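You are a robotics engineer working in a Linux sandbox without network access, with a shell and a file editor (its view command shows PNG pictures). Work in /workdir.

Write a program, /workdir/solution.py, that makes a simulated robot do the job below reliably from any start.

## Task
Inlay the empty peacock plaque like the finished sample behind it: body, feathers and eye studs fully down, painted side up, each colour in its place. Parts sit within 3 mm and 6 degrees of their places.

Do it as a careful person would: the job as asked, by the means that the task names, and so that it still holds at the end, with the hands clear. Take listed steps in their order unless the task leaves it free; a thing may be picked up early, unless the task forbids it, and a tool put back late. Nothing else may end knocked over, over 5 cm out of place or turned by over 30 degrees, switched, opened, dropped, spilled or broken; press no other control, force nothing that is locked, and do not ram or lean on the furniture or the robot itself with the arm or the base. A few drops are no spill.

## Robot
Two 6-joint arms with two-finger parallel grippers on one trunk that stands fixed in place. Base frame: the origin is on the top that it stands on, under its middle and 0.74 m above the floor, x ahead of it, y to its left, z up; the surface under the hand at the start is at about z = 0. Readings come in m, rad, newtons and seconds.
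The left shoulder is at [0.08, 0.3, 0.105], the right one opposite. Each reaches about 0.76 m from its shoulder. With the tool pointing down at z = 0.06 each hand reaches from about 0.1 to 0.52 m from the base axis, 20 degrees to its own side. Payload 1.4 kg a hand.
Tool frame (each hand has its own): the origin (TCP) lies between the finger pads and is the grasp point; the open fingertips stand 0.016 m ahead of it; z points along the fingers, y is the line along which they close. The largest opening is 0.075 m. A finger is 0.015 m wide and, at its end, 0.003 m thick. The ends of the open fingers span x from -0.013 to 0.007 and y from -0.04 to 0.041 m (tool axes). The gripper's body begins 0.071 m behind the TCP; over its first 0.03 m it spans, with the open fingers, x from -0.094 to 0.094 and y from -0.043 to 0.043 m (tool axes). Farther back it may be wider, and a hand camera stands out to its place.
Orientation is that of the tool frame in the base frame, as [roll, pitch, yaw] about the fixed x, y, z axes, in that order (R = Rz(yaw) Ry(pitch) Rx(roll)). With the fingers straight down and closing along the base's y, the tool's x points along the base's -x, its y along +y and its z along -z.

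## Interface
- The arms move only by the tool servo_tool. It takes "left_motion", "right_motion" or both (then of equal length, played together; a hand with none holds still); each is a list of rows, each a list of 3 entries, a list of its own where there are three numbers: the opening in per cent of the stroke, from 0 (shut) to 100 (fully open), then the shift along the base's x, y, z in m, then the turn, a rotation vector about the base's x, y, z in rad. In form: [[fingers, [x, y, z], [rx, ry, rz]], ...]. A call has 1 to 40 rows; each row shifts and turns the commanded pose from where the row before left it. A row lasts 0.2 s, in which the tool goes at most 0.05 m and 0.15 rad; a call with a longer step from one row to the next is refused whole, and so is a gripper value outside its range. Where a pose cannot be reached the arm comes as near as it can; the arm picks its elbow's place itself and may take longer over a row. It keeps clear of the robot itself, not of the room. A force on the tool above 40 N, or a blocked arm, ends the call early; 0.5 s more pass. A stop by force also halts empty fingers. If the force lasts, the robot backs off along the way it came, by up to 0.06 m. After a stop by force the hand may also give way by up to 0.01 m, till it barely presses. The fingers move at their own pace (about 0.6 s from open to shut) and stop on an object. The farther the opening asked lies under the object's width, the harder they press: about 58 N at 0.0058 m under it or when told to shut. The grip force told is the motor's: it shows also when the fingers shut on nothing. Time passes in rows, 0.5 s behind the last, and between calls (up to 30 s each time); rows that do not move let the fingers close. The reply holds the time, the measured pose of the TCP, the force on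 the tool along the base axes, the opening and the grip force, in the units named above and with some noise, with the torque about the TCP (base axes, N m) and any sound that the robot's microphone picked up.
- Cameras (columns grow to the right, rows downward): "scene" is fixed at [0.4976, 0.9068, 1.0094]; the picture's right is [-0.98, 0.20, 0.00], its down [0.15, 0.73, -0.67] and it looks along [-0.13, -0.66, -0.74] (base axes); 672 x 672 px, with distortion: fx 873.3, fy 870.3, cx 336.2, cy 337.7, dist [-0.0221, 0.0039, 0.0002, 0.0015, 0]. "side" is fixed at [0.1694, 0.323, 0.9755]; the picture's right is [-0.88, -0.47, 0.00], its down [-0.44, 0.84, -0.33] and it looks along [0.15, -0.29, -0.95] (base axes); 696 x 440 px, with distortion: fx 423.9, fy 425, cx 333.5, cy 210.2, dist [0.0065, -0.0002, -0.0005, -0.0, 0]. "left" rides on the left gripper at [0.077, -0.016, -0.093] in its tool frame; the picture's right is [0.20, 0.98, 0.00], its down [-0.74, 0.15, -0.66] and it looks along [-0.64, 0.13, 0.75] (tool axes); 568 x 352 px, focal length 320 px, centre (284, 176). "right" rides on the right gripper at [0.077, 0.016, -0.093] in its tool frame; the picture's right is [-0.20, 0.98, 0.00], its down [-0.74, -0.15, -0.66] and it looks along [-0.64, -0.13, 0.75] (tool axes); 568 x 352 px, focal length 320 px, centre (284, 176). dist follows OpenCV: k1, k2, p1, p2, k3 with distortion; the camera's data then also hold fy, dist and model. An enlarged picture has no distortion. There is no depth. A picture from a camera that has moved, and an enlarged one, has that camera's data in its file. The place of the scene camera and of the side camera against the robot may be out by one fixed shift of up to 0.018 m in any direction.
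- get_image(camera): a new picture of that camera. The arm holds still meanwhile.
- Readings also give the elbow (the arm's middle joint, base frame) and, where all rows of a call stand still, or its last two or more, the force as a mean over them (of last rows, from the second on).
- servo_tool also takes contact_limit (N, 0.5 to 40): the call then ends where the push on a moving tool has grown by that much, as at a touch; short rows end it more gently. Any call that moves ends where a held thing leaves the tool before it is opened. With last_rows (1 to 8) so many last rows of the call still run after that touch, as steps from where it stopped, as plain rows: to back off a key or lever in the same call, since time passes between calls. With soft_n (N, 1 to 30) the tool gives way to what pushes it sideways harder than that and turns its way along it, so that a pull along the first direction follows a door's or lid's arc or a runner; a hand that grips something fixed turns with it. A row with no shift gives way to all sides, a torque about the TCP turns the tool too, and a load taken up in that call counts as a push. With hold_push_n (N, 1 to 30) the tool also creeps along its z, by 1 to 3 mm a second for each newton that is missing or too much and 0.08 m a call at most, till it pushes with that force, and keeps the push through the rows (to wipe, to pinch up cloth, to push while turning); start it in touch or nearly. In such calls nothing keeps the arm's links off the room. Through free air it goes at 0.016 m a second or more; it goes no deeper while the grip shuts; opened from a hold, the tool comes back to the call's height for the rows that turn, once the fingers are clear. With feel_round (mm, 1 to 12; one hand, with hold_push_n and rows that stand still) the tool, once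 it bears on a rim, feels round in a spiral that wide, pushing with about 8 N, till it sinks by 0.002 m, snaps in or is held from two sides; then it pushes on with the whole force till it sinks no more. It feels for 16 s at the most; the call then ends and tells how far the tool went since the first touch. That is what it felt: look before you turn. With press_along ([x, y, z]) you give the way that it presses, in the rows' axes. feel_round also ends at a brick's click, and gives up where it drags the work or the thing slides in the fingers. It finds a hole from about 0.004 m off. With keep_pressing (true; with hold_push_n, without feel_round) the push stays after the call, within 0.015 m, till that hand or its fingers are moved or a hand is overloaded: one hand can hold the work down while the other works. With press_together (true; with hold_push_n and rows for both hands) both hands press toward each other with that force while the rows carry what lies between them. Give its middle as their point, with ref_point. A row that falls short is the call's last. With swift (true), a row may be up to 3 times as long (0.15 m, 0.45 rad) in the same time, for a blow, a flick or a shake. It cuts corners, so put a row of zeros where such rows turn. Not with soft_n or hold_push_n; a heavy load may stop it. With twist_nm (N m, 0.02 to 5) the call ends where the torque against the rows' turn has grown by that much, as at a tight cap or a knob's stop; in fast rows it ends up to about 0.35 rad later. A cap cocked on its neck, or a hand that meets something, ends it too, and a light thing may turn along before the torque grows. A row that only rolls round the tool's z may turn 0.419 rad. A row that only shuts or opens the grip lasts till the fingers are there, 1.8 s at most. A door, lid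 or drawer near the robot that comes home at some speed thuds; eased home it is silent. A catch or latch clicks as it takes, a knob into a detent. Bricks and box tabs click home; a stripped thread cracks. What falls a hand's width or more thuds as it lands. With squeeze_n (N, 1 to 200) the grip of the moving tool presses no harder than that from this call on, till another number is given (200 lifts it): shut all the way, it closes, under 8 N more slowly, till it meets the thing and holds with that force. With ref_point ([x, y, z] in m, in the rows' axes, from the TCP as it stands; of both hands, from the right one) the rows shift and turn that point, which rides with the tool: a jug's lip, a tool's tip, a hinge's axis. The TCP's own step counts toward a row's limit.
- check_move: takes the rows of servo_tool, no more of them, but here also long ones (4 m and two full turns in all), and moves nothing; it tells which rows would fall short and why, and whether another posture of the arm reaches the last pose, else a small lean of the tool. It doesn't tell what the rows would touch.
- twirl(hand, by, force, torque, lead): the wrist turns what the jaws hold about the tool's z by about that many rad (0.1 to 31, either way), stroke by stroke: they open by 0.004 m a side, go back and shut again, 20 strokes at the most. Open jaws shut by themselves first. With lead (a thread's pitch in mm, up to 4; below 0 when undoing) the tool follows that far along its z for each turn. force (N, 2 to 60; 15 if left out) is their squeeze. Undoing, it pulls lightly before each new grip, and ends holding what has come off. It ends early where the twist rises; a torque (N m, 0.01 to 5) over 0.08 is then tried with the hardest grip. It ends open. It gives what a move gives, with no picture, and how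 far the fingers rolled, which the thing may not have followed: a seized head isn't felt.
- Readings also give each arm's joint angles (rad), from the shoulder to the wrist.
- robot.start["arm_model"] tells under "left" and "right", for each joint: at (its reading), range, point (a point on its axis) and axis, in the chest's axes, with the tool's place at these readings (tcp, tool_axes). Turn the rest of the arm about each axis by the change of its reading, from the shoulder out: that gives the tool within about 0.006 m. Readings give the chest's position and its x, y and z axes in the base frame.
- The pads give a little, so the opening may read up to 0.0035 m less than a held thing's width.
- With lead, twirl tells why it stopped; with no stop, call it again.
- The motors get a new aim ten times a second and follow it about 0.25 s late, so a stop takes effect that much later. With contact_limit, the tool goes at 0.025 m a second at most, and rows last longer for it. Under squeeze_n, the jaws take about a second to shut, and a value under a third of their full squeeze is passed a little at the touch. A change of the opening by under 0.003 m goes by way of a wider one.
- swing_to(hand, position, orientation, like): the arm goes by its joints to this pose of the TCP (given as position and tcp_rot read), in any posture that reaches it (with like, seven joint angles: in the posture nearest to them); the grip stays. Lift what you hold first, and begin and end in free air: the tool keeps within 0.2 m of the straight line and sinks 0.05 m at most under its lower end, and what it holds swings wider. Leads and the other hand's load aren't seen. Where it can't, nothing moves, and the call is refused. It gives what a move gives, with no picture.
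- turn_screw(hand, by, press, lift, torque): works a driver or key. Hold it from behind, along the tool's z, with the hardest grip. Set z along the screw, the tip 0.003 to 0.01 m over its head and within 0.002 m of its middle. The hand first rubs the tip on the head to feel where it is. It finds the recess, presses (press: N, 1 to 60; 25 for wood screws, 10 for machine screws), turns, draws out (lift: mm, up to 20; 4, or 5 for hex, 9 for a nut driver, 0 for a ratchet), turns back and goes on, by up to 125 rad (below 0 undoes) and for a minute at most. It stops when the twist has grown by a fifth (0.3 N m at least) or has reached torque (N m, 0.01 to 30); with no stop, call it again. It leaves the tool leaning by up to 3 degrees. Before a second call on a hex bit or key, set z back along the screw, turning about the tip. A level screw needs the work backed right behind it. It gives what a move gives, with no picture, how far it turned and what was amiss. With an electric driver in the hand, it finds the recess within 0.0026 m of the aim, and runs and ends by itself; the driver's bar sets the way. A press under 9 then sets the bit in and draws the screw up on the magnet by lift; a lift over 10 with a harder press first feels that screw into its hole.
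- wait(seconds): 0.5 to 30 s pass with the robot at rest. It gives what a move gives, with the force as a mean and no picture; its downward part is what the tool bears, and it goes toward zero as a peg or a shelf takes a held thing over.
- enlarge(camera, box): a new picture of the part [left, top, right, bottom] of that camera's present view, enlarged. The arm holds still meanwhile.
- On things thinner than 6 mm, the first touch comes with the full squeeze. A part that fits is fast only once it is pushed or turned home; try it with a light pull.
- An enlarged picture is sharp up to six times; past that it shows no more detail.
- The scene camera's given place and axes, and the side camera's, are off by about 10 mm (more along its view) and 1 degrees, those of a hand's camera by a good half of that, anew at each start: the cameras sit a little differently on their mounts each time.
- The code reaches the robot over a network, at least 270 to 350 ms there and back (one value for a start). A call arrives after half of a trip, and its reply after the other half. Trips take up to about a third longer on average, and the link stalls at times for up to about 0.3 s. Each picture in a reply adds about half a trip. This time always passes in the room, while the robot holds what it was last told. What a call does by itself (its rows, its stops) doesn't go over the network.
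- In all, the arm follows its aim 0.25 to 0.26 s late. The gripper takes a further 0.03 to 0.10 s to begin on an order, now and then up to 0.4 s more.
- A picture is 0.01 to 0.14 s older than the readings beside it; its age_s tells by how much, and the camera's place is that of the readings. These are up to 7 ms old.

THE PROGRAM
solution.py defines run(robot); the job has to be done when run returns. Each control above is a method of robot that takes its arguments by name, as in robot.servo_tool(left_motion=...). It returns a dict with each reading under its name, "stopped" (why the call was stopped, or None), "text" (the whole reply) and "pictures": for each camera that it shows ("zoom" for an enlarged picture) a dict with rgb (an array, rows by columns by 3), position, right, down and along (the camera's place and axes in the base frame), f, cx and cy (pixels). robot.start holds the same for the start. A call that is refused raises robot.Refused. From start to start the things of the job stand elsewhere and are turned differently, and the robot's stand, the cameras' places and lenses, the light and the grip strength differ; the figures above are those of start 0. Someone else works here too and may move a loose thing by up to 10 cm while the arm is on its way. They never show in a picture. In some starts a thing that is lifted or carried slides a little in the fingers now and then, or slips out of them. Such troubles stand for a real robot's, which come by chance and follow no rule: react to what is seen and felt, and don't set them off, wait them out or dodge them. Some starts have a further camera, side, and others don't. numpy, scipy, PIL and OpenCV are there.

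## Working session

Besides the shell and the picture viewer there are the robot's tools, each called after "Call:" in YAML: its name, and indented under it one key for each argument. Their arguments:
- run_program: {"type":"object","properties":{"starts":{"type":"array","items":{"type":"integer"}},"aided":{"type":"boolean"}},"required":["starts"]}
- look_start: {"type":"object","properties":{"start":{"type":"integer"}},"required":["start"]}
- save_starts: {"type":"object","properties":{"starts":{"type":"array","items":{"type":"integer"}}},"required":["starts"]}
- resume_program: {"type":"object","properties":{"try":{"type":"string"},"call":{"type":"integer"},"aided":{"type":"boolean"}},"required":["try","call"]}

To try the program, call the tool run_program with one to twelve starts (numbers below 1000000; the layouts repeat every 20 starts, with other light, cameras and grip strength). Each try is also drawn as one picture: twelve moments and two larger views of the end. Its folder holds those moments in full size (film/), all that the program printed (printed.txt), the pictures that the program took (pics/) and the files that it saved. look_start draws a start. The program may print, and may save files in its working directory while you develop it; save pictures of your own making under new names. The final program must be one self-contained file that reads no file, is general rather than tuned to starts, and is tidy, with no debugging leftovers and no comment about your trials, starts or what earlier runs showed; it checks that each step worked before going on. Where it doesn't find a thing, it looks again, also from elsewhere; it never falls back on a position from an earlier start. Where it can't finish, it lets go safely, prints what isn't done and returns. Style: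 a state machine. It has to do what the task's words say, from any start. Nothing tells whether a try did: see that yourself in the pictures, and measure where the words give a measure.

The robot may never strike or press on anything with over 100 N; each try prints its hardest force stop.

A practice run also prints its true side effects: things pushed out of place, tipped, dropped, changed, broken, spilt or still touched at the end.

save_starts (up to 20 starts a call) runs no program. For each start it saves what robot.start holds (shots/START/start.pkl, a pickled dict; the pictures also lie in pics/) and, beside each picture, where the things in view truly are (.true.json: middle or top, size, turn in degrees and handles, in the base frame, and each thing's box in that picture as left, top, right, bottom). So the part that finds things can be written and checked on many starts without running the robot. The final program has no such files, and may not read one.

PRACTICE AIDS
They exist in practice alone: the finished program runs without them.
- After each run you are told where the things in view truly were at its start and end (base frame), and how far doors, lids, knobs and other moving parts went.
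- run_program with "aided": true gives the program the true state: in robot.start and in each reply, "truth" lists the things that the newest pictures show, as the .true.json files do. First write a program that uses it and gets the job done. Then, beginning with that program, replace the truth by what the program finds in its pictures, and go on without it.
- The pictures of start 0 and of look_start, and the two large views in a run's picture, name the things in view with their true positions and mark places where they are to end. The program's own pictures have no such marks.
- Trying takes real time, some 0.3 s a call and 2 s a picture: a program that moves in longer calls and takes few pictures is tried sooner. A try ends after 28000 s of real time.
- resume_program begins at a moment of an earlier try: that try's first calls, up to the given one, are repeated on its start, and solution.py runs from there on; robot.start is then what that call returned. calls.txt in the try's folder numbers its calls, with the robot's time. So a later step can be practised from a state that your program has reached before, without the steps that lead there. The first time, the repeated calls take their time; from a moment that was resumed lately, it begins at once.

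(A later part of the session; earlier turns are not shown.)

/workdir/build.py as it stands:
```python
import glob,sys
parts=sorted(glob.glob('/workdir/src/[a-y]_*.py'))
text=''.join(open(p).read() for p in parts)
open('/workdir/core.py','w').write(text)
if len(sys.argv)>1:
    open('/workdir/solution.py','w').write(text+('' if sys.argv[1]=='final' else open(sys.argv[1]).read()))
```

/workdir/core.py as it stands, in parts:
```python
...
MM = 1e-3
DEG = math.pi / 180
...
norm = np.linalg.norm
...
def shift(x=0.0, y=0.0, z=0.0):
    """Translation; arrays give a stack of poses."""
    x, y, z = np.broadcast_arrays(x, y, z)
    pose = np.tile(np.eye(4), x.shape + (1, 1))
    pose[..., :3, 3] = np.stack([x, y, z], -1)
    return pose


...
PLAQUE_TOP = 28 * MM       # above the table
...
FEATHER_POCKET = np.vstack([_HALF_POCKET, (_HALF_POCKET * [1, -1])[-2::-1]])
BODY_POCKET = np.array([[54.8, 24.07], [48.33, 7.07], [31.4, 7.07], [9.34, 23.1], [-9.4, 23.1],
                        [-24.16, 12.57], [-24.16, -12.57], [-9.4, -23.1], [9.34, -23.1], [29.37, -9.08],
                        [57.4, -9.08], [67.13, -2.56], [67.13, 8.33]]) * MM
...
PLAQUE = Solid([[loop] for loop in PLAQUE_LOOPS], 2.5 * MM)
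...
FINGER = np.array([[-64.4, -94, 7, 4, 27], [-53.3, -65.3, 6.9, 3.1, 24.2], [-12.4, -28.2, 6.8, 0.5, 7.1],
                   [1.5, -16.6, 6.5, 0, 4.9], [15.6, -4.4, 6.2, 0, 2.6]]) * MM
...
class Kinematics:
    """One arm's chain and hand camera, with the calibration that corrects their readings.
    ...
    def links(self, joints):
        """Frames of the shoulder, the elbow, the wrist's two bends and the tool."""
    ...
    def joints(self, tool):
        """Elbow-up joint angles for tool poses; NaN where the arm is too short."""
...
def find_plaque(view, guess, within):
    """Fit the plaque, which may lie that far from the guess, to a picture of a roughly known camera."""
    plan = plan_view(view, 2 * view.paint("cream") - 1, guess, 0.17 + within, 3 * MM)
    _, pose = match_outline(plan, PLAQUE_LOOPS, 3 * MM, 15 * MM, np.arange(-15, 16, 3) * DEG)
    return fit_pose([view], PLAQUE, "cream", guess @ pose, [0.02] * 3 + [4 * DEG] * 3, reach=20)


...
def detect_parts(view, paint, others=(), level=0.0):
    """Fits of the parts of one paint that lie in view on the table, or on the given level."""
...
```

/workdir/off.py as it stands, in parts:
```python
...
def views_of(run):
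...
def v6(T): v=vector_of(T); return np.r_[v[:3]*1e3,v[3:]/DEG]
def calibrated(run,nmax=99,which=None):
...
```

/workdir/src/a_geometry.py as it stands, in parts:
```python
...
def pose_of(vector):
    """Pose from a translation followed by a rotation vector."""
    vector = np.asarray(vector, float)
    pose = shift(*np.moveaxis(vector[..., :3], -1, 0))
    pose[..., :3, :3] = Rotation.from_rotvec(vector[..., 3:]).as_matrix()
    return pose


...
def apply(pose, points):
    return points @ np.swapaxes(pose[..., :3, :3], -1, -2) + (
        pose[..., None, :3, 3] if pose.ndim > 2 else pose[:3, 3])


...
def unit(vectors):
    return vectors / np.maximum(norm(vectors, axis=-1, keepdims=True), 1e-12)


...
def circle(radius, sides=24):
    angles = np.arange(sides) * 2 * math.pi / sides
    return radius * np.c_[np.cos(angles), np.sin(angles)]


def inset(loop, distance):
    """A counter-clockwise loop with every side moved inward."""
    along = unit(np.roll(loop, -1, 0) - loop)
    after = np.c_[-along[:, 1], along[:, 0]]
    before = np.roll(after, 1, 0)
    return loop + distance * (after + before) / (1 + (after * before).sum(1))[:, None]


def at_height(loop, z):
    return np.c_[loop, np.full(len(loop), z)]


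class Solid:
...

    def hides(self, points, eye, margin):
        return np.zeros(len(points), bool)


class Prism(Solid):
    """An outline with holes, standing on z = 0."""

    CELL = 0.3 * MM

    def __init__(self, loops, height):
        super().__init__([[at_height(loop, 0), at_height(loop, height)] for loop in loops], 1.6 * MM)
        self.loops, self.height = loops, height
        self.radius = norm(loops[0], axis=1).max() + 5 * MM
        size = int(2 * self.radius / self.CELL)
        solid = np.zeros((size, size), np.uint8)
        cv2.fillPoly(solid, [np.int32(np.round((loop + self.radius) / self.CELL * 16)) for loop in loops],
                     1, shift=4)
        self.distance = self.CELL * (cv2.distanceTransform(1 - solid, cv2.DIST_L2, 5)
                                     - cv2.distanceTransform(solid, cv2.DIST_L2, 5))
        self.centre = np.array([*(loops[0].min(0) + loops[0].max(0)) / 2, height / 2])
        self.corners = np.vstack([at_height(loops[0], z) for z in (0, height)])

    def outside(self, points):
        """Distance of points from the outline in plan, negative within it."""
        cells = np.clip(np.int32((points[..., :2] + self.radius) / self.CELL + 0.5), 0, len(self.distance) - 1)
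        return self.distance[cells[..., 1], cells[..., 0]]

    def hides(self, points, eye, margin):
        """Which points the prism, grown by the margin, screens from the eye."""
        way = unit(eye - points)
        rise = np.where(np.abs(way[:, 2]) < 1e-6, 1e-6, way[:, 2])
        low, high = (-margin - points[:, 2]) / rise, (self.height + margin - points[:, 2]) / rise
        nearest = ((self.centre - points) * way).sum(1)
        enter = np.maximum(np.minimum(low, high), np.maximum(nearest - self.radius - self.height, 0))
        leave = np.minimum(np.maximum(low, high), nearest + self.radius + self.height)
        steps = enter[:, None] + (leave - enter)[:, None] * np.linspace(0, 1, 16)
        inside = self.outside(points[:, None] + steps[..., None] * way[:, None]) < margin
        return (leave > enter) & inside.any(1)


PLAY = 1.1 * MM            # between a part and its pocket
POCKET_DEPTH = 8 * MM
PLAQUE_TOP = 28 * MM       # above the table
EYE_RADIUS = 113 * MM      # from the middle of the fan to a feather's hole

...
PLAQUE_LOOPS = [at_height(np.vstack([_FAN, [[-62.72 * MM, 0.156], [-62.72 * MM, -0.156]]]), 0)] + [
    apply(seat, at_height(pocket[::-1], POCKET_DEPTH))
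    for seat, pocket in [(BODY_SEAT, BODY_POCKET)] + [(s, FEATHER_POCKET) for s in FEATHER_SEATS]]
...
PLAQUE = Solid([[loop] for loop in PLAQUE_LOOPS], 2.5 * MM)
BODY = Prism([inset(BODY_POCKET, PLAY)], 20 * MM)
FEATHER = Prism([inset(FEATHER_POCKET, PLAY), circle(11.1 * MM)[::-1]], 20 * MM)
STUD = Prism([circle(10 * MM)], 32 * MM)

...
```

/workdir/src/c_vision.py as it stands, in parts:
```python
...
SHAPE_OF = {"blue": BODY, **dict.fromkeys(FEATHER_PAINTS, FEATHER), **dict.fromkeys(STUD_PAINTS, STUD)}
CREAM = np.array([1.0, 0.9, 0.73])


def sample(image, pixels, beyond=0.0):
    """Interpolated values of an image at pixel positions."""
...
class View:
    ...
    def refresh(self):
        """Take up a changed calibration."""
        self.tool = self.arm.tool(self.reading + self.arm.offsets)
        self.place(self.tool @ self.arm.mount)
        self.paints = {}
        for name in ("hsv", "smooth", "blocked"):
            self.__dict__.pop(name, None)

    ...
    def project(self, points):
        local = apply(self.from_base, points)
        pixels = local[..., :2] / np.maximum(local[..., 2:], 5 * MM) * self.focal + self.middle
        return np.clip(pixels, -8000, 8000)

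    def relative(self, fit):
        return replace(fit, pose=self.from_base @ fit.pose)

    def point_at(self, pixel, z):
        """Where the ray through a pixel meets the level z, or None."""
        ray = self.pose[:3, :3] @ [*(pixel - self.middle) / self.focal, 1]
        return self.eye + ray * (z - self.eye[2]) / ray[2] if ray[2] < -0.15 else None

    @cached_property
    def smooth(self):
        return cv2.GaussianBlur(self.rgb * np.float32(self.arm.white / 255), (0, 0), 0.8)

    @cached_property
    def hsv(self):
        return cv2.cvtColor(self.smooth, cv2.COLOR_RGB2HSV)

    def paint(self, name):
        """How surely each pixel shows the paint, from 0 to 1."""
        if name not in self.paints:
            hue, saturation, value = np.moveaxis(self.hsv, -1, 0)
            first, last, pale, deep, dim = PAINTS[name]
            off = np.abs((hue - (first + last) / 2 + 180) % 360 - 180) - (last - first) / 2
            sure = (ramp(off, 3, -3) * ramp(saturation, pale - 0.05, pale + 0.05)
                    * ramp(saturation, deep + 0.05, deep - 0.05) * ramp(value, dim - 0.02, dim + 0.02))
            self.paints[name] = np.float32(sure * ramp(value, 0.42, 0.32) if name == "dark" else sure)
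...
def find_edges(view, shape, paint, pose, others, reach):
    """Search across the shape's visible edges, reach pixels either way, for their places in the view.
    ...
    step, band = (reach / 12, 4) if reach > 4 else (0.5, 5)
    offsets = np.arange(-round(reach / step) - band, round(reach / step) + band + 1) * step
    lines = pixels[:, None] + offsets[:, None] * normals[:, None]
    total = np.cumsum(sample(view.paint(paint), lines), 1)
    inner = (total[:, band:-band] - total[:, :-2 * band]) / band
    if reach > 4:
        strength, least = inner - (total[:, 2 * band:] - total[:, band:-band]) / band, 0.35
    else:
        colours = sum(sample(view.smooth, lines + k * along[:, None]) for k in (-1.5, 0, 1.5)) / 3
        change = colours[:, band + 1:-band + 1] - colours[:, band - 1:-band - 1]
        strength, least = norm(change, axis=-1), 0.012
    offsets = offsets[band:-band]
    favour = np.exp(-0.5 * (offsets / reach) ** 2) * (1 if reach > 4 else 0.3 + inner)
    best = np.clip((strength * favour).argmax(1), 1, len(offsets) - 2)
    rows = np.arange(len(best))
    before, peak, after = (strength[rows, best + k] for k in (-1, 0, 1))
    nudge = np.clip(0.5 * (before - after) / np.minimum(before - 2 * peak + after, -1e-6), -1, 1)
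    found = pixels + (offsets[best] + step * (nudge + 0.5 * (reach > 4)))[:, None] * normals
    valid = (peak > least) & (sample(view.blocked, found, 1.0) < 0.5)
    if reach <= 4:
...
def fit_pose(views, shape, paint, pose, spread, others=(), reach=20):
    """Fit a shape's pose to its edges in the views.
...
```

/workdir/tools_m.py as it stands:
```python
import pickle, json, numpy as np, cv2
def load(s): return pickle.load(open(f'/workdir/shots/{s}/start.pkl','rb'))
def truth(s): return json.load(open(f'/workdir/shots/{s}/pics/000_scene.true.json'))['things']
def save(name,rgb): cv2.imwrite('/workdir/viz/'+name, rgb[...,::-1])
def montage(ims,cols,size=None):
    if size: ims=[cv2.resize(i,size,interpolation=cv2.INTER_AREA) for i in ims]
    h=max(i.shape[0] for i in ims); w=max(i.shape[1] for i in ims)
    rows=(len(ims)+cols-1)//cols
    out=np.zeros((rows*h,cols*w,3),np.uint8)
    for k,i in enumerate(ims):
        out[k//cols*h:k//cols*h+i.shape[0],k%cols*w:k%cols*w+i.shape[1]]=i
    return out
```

```bash
cd /workdir && cat > t9.py <<'EOF'
from off import *
arms,V,pl=calibrated('005_start12',which=range(8))
def model(kind,x):
    if kind=='blue': return Prism([inset(BODY_POCKET,x[0]*MM)],x[1]*MM)
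    return Prism([inset(FEATHER_POCKET,x[0]*MM),circle(x[2]*MM)[::-1]+[x[3]*MM,0]],x[1]*MM)
for paint,idx in (('blue',range(11,17)),('purple',range(17,23))):
    x=np.array([1.1,20,11.1,0]); vs=[V[i][2] for i in idx]; P=[detect_parts(v,paint)[0].pose for v in vs]
    for it in range(3):
        S=model(paint,x); P=[fit_pose([v],S,paint,p,[.01]*3+[3*DEG]*3,(),2).pose for v,p in zip(vs,P)]
        E=[find_edges(v,S,paint,p,(),3) for v,p in zip(vs,P)]
        def moved(pts,d):
            out=pts.copy(); hole=(norm(pts[:,:2]-[x[3]*MM,0],axis=1)<12.5*MM)&(paint!='blue')
            g=np.stack([S.outside(pts+e)-S.outside(pts-e) for e in np.eye(3)[:2]*.9*MM],1); g=unit(g)
            out[:,:2]-=np.where(hole[:,None],g*d[2]*MM-[d[3]*MM,0],g*d[0]*MM); out[:,2]*=1+d[1]/x[1]; return out
        def res(z):
            R=[]
            for k,(v,p,(pts,found,nr,ok)) in enumerate(zip(vs,P,E)):
                u=v.project(apply(p@pose_of(z[5+6*k:11+6*k]*[MM,MM,MM,DEG,DEG,DEG]),moved(pts[ok],z[:4]))); R.append(((u-found[ok])*nr[ok]).sum(1))
            return np.concatenate(R+[z[:5]*.1])
        s=least_squares(res,np.zeros(41),loss='cauchy',f_scale=.4); x=x+s.x[:4]
        P=[p@pose_of(s.x[5+6*k:11+6*k]*[MM,MM,MM,DEG,DEG,DEG]) for k,p in enumerate(P)]
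        print(paint,x,np.median(np.abs(s.fun)))
    for p in P: print(v6(p))
EOF
python3 t9.py
```

```text
blue [ 1.14 18.92 11.1  -0.  ] 0.1534341140306707
blue [ 1.14 18.9  11.1  -0.  ] 0.1367276707361152
blue [ 1.15 18.9  11.1  -0.  ] 0.1353354311339713
[ 441.62 -168.67   -3.7    -0.81   -0.24  -17.95]
[ 440.61 -168.25   -2.28   -0.73    0.15  -17.37]
[ 441.23 -168.61   -4.46   -0.63   -0.14  -17.96]
[ 439.99 -167.4    -3.91   -0.61    0.17  -17.46]
[ 440.85 -168.41   -4.49   -0.59    0.03  -17.86]
[ 440.87 -167.57   -3.33   -0.93    0.23  -17.78]
purple [ 1.17 18.9  10.85  0.21] 0.19288128861789813
purple [ 1.2  18.9  10.85  0.2 ] 0.19317287843949527
purple [ 1.19 18.87 10.86  0.2 ] 0.18845660538475661
[ 357.63 -185.8    -3.31   -1.98   -0.22  -90.45]
[ 357.58 -187.38   -2.86   -1.53   -0.95  -90.7 ]
[ 357.92 -187.04   -2.68   -0.43   -0.42  -91.75]
[ 355.83 -187.26   -3.67   -0.69   -0.16  -91.36]
[ 357.99 -185.95   -3.01   -0.5    -0.54  -91.4 ]
[ 356.4  -187.52   -1.78   -1.02    0.04  -91.  ]
```

```bash
cd /workdir && python3 - <<'EOF'
p='/workdir/src/c_vision.py'; s=open(p).read()
s=s.replace('''        colours = sum(sample(view.smooth, lines + k * along[:, None]) for k in (-1.5, 0, 1.5)) / 3
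        change = colours[:, band + 1:-band + 1] - colours[:, band - 1:-band - 1]
        strength, least = norm(change, axis=-1), 0.012
''','''        light = sum(sample(view.light, lines + k * along[:, None]) for k in (-1.5, 0, 1.5)) / 3
        change = light[:, band + 1:-band + 1] - light[:, band - 1:-band - 1]
        change /= GAMMA * (light.mean(1, keepdims=True) + 0.002) ** (1 - 1 / GAMMA)
        strength, least = norm(change, axis=-1), 0.012
''')
s=s.replace('''    @cached_property
    def smooth(self):
        return cv2.GaussianBlur(self.rgb * np.float32(self.arm.white / 255), (0, 0), 0.8)

    @cached_property
    def hsv(self):
        return cv2.cvtColor(self.smooth, cv2.COLOR_RGB2HSV)
''','''    @cached_property
    def light(self):
        return cv2.GaussianBlur(np.float32(self.rgb / 255) ** GAMMA, (0, 0), 0.8)

    @cached_property
    def hsv(self):
        balanced = self.rgb * np.float32(self.arm.white / 255)
        return cv2.cvtColor(cv2.GaussianBlur(balanced, (0, 0), 0.8), cv2.COLOR_RGB2HSV)
''').replace('("hsv", "smooth", "blocked")','("hsv", "light", "blocked")').replace("CREAM = np.array([1.0, 0.9, 0.73])\n","CREAM = np.array([1.0, 0.9, 0.73])\nGAMMA = 2.2\n")
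open(p,'w').write(s)
EOF
python3 build.py; for g in 1.5 2.2; do sed "s/^from off import \*/from off import *\nimport core; core.GAMMA=$g/" t9.py > t9b.py; python3 t9b.py | awk 'NR==3||NR==4||NR==5||NR==12||NR==13||NR==14'; done
cat > t10.py <<'EOF'
from off import *
import core
for run in ('003_start3','003_start5'):
  for g in (1,1.5,2.2):
    core.GAMMA=g; arms,V=views_of(run); out=[]
    for h,n,v in V[::3]:
        f=find_plaque(v,shift(0.317,0.08,PLAQUE_TOP),0.15); pts,found,nr,ok=find_edges(v,PLAQUE,'cream',f.pose,(),2.5)
        m=((found-v.project(apply(f.pose,pts)))*nr).sum(1)[ok]; out.append([np.median(m),np.median(np.abs(m-np.median(m)))])
    print(run,g,np.mean(out,0))
EOF
python3 t10.py
```

```text
blue [ 1.19 19.03 11.1   0.  ] 0.15181317563085553
[ 441.38 -168.9    -3.29   -0.83   -0.16  -17.9 ]
[ 440.35 -168.2    -2.05   -0.89    0.31  -17.33]
purple [ 1.23 18.98 10.95  0.19] 0.19662642352994328
[ 357.64 -185.87   -2.94   -2.04   -0.25  -90.41]
[ 357.39 -187.22   -2.84   -1.5    -0.77  -90.71]
blue [ 1.27 19.2  11.1  -0.  ] 0.185965522224828
[ 441.1  -169.14   -2.93   -0.83   -0.17  -17.95]
[ 440.13 -168.26   -1.93   -1.28    0.29  -17.38]
purple [ 1.25 19.12 11.07  0.23] 0.2122021941494709
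[ 357.58 -185.93   -2.73   -2.1    -0.35  -90.36]
[ 357.18 -187.22   -2.98   -1.73   -0.84  -90.72]
003_start3 1 [0.4  0.17]
003_start3 1.5 [0.28 0.13]
003_start3 2.2 [0.16 0.07]
003_start5 1 [0.26 0.13]
003_start5 1.5 [0.2  0.09]
003_start5 2.2 [0.15 0.07]
```

```bash
cd /workdir && python3 - <<'EOF'
p='/workdir/src/a_geometry.py'; s=open(p).read()
a=s.index('class Prism(Solid)'); b=s.index('    def hides(self, points, eye, margin):\n        """Which points the prism')
s=s[:a]+'''class Prism(Solid):
    """An outline with holes, standing on z = 0; its walls show from the height foot upward."""

    def __init__(self, loops, height, foot=0.0):
        self.loops, self.height = loops, height
        self.radius = norm(loops[0], axis=1).max() + 5 * MM
        super().__init__([[at_height(loop, foot), at_height(loop, height)] for loop in loops],
                         max(1.6 * MM, self.radius / 50))
        self.cell = max(0.25 * MM, self.radius / 400)
        solid = np.zeros((int(2 * self.radius / self.cell),) * 2, np.uint8)
        cv2.fillPoly(solid, [np.int32(np.round((loop + self.radius) / self.cell * 16)) for loop in loops],
                     1, shift=4)
        self.field = self.cell * signed_distance(solid)
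        self.centre = np.array([*(loops[0].min(0) + loops[0].max(0)) / 2, height / 2])
        self.corners = np.vstack([at_height(loops[0], z) for z in (0, height)])

    def outside(self, points):
        """Distance of points from the outline in plan, negative within it."""
        places = (points[..., :2] + self.radius) / self.cell
        within = np.clip(places, 0, len(self.field) - 1)
        cells = np.int32(within + 0.5)
        return self.field[cells[..., 1], cells[..., 0]] + self.cell * norm(places - within, axis=-1)

    def distance(self, points):
        beside = self.outside(points)
        beyond = np.abs(points[..., 2] - self.height / 2) - self.height / 2
        return np.where(np.minimum(beside, beyond) > 0, np.hypot(beside, beyond), np.maximum(beside, beyond))

'''+s[b:]
s=s.replace('''def at_height(loop, z):''','''def rectangle(x0, x1, y0, y1):
    return np.array([[x0, y0], [x1, y0], [x1, y1], [x0, y1]], float)


def signed_distance(mask):
    """Cells from the mask's border, negative inside it."""
    return cv2.distanceTransform(1 - mask, cv2.DIST_L2, 5) - cv2.distanceTransform(mask, cv2.DIST_L2, 5)


def at_height(loop, z):''')
s=s.replace("EYE_RADIUS = 113 * MM      #","EYE_RADIUS = 113.2 * MM    #").replace("PLAY = 1.1 * MM            #","PLAY = 1.15 * MM           #")
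s=s.replace("BODY = Prism([inset(BODY_POCKET, PLAY)], 20 * MM)","""PLAQUE_FACE = Prism([loop[:, :2] for loop in PLAQUE_LOOPS], POCKET_DEPTH)
BODY = Prism([inset(BODY_POCKET, PLAY)], 20 * MM, 0.8 * MM)""")
s=s.replace("circle(11.1 * MM)[::-1]], 20 * MM)","circle(11.1 * MM)[::-1]], 20 * MM, 0.8 * MM)").replace("Prism([circle(10 * MM)], 32 * MM)","Prism([circle(10 * MM)], 32 * MM, 0.4 * MM)")
open(p,'w').write(s)
EOF
python3 build.py; python3 - <<'EOF'
import pickle,re,collections
from off import *
C=pickle.load(open('runs/005_start12/chk.pkl','rb')); print(len(C)); 
print(collections.Counter(re.sub(r'[-\d.]+','#',c[3])[:230] for c in C).most_common(8))
print(C[0])
EOF
grep -n "check_move" -B12 -A6 runs/005_start12/solution.py | head -60
```

```text
260
[('every row is in reach', 99), ("right hand would fall short: row # (row #: the arm would meet the robot's body; short by # m and # rad; no clear posture reaches the last pose from here)", 81), ("right hand would fall short: row # (row #: the arm would meet the robot's body; short by # m and # rad; no clear posture reaches the last pose from here; it does with the tool turned by [#, #, #] rad about the base axes)", 79), ("right hand would fall short: row #, # (row #: the arm would meet the robot's body; short by # m and # rad; no clear posture reaches the last pose from here)", 1)]
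(array([ 0.16, -0.38,  0.07]), array([[-0.43,  0.9 ,  0.02],
       [ 0.9 ,  0.42,  0.09],
       [ 0.07,  0.05, -1.  ]]), array([-0.87, -0.35,  0.  ,  2.34,  1.21,  1.5 ,  0.26]), 'every row is in reach')
102-        zoom('scene',best[2]-0.03*best[3][:,2],56); zoom('scene',best[2]-0.1*best[3][:,2],140)
103-    M.joints(h,np.r_[q[0],park[h][1:]]); M.joints(h,park[h])
104-    res=[]; h='right'
105-    while len(res)<260:
106-        az=rng.uniform(-.8,1.2); r=rng.uniform(0.07,0.15); p=np.array([0.06+r*np.cos(az),-0.3+r*np.sin(az),rng.uniform(0.02,0.1)])
107-        R=Rot.from_rotvec(np.r_[rng.normal(0,.25,2),0]).as_matrix()@rz(az+rng.uniform(-2,2))@DOWN; q=ik(h,p,R)
108-        if not ok(q,0.03): continue
109-        p1=p+0.12*np.array([np.cos(az),np.sin(az),0]); q1=ik(h,p1,R)
110-        if not ok(q1,0.03): continue
111-        q0=ik(h,*M.cmd[h]); cur=M.cmd[h]; rr=[]
112-        for pp,RR in [fk(h,q0+(q1-q0)*t) for t in (.25,.5,.75,1)]+[(p,R)]:
113-            rr.append([100,(pp-cur[0]).tolist(),Rot.from_matrix(RR@cur[1].T).as_rotvec().tolist()]); cur=(pp,RR)
114:        o=robot.check_move(right_motion=rr); res.append((p,R,q,o['text']))
115-    pickle.dump(res,open('chk.pkl','wb'))
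116-    L.dump()
```

```bash
cd /workdir && cat > src/e_room.py <<'EOF'


# ----------------------------------------------------------------------------- collisions

JIG = Prism([rectangle(-0.08, 0.174, -0.175, 0.175)], 19 * MM)
SLAB = Prism([PLAQUE_LOOPS[0][:, :2]], 17 * MM)
SAMPLE_SLAB = Prism([PLAQUE_LOOPS[0][:, :2]], 0.06)
SAMPLE_STAND = Prism([rectangle(-0.075, 0.09, -0.115, 0.115)], 0.06)
MAST = Prism([circle(0.05)], 0.8)
ARM_FOOT = Prism([circle(0.04)], 0.14)
ARM_PLATE = Prism([rectangle(-0.04, 0.04, -0.102, 0.102)], 3 * MM)
UNKNOWN_HEIGHT = 0.115


def _finger_balls():
    balls = []
    for z in np.array([15.6, 9, 1.5, -5, -13, -23, -34]) * MM:
        x0, x1, y0, y1 = (np.interp(z, FINGER[:, 0], column) for column in FINGER[:, 1:].T)
        balls += [[x, y, z, 0] for x in np.linspace(x0, x1, 2 + int((x1 - x0) / 0.016)) for y in (y0, y1)]
    balls += [[x, 0.013, -0.046, 0.011] for x in (-0.046, -0.024, -0.002)]
    return np.array(balls + [[x, 0.015, -0.062, 0.014] for x in (-0.081, -0.055, -0.03, -0.005)])


FINGER_BALLS = _finger_balls()
HAND_BALLS = np.array([[x, y, -0.078, 0.017] for x in (-0.08, -0.044, -0.008) for y in (-0.03, 0, 0.03)]
                      + [[-0.044, 0, z, 0.037] for z in (-0.115, -0.145)]
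                      + [[x, 0, -0.12, 0.012] for x in (0.0, 0.025, 0.05)])


def hand_balls(arm, gap):
    """Spheres (x, y, z, radius) that stand for the fingers, the gripper and its camera."""
    finger = FINGER_BALLS + [0, gap / 2, 0, 0]
    camera = [*apply(arm.told_mount, np.array([0, 0, -0.011])), 0.022]
    return np.vstack([finger, finger * [1, -1, 1, 1], HAND_BALLS, camera])


def link_balls(links):
    """Spheres along the upper arm, the forearm and the wrist."""
    shoulder, elbow, pitch, swing = (link[..., None, :3, 3] for link in links[:4])
    shares = np.linspace(0.2, 1, 5)[:, None]
    centres = np.concatenate([shoulder + shares * (elbow - shoulder), elbow + shares * (pitch - elbow), swing], -2)
    return np.concatenate([centres, np.full(centres.shape[:-1] + (1,), 0.046)], -1)


def placed(pose, balls):
    centres = apply(pose, balls[:, :3])
    return np.concatenate([centres, np.broadcast_to(balls[:, 3:], centres.shape[:-1] + (1,))], -1)


def ball_gap(first, second):
    """Least distance between two sets of spheres, for each of a stack of sets."""
    offsets = first[..., :, None, :3] - second[..., None, :, :3]
    return (norm(offsets, axis=-1) - first[..., :, None, 3] - second[..., None, :, 3]).min((-1, -2))
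EOF
python3 build.py; cat > t11.py <<'EOF'
from off import *
C=pickle.load(open('runs/005_start12/chk.pkl','rb')); k=Kinematics(-1)
T=np.tile(np.eye(4),(len(C),1,1)); T[:,:3,3]=[c[0] for c in C]; T[:,:3,:3]=[c[1] for c in C]
ok=np.array(['every' in c[3] for c in C]); q=k.joints(T); L=k.links(q)
hb=placed(T,hand_balls(k,.075)); n=len(FINGER_BALLS)*2
col=np.array([[.06,-.3,z,0] for z in np.arange(0,.111,.01)]); sh=np.concatenate([L[0][:,None,:3,3]+s*(L[1]-L[0])[:,None,:3,3] for s in np.linspace(0,1,14)],1); sh=np.concatenate([sh,0*sh[...,:1]],-1)
F=np.array([ball_gap(hb[:,sl],o) for sl in (slice(0,n),slice(n,-4),slice(-4,None)) for o in (col,sh)]+[q[:,2]*-.1+.1,q[:,1]*.1+.1]).T
for i,nm in enumerate('fing-col fing-up hand-col hand-up cam-col cam-up elbow shoulder'.split()): print(nm,np.sort(F[ok,i])[:6]*1e3)
thr=F[ok].min(0); viol=F<thr; print('explained',viol[~ok].any(1).mean(),viol[~ok].mean(0))
for i in np.where(~ok&~viol.any(1))[0][:25]: print(F[i]*1e3,q[i],T[i,2,3].round(3),C[i][3][75:110])
EOF
python3 t11.py
```

```text
fing-col [52.12 59.3  62.89 63.25 63.79 64.41]
fing-up [44.21 44.91 45.45 46.86 46.9  47.08]
hand-col [78.36 78.98 80.83 80.85 81.46 82.21]
hand-up [58.73 62.91 64.27 65.5  66.49 66.91]
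cam-col [48.13 52.27 55.56 57.69 59.51 61.45]
cam-up [26.4  28.61 33.5  35.62 36.34 36.37]
elbow [-3.32 -0.6   2.2   2.92  3.15  3.36]
shoulder [20.39 28.7  29.34 31.22 32.25 32.76]
explained 0.9316770186335404 [0.48 0.6  0.68 0.64 0.34 0.37 0.27 0.27]
[ 87.33  94.09 131.2  108.86  91.03  30.48  32.11 113.74] [ 0.82  0.14  0.68 -0.23  0.16  0.15] 0.055 ody; short by 0.011 m and 0.0 rad; 
[55.31 46.36 91.01 71.96 86.9  62.5  19.65 84.2 ] [ 0.67 -0.16  0.8  -0.25  0.11  0.77] 0.054 ody; short by 0.013 m and 0.0 rad; 
[ 55.06  45.69  99.8   78.49 141.17 115.62  25.37  92.11] [ 0.18 -0.08  0.75 -0.18  0.01 -0.87] 0.065 ody; short by 0.004 m and 0.0 rad; 
[81.85 63.98 92.74 73.13 63.95 51.94  3.13 58.15] [ 0.91 -0.42  0.97 -0.56  0.3   0.87] 0.026 ody; short by 0.018 m and 0.0 rad; 
[75.2  69.38 97.51 78.03 79.2  65.76 13.88 89.92] [-0.52 -0.1   0.86 -0.4  -0.19 -0.59] 0.029 ody; short by 0.009 m and 0.0 rad; 
[61.95 53.42 90.18 71.72 91.63 74.49 18.4  81.39] [-0.61 -0.19  0.82 -0.26 -0.17 -0.66] 0.055 ody; short by 0.024 m and 0.0 rad; 
[ 89.79  86.27 115.59  95.2   66.67  31.18  23.6  107.74] [ 0.44  0.08  0.76 -0.3   0.28  0.52] 0.039 ody; short by 0.008 m and 0.0 rad; 
[ 64.57  45.51 101.06  81.93 120.35  96.57  29.34  57.87] [ 0.06 -0.42  0.71 -0.14 -0.08 -0.72] 0.1 ody; short by 0.004 m and 0.0 rad; 
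[ 86.1   71.89 100.89  81.45  90.36  77.37  13.86  86.84] [-0.61 -0.13  0.86 -0.43 -0.29 -0.75] 0.027 ody; short by 0.011 m and 0.0 rad; 
[ 70.73  75.87  96.59  77.79  61.02  46.02  14.65 105.78] [ 1.38  0.06  0.85 -0.3  -0.43 -0.65] 0.038 ody; short by 0.019 m and 0.0 rad; 
[ 67.72  52.98 100.62  81.35 154.96 133.09  22.79  84.71] [ 0.76 -0.15  0.77 -0.21 -0.02 -1.2 ] 0.058 ody; short by 0.035 m and 0.0 rad; 
```

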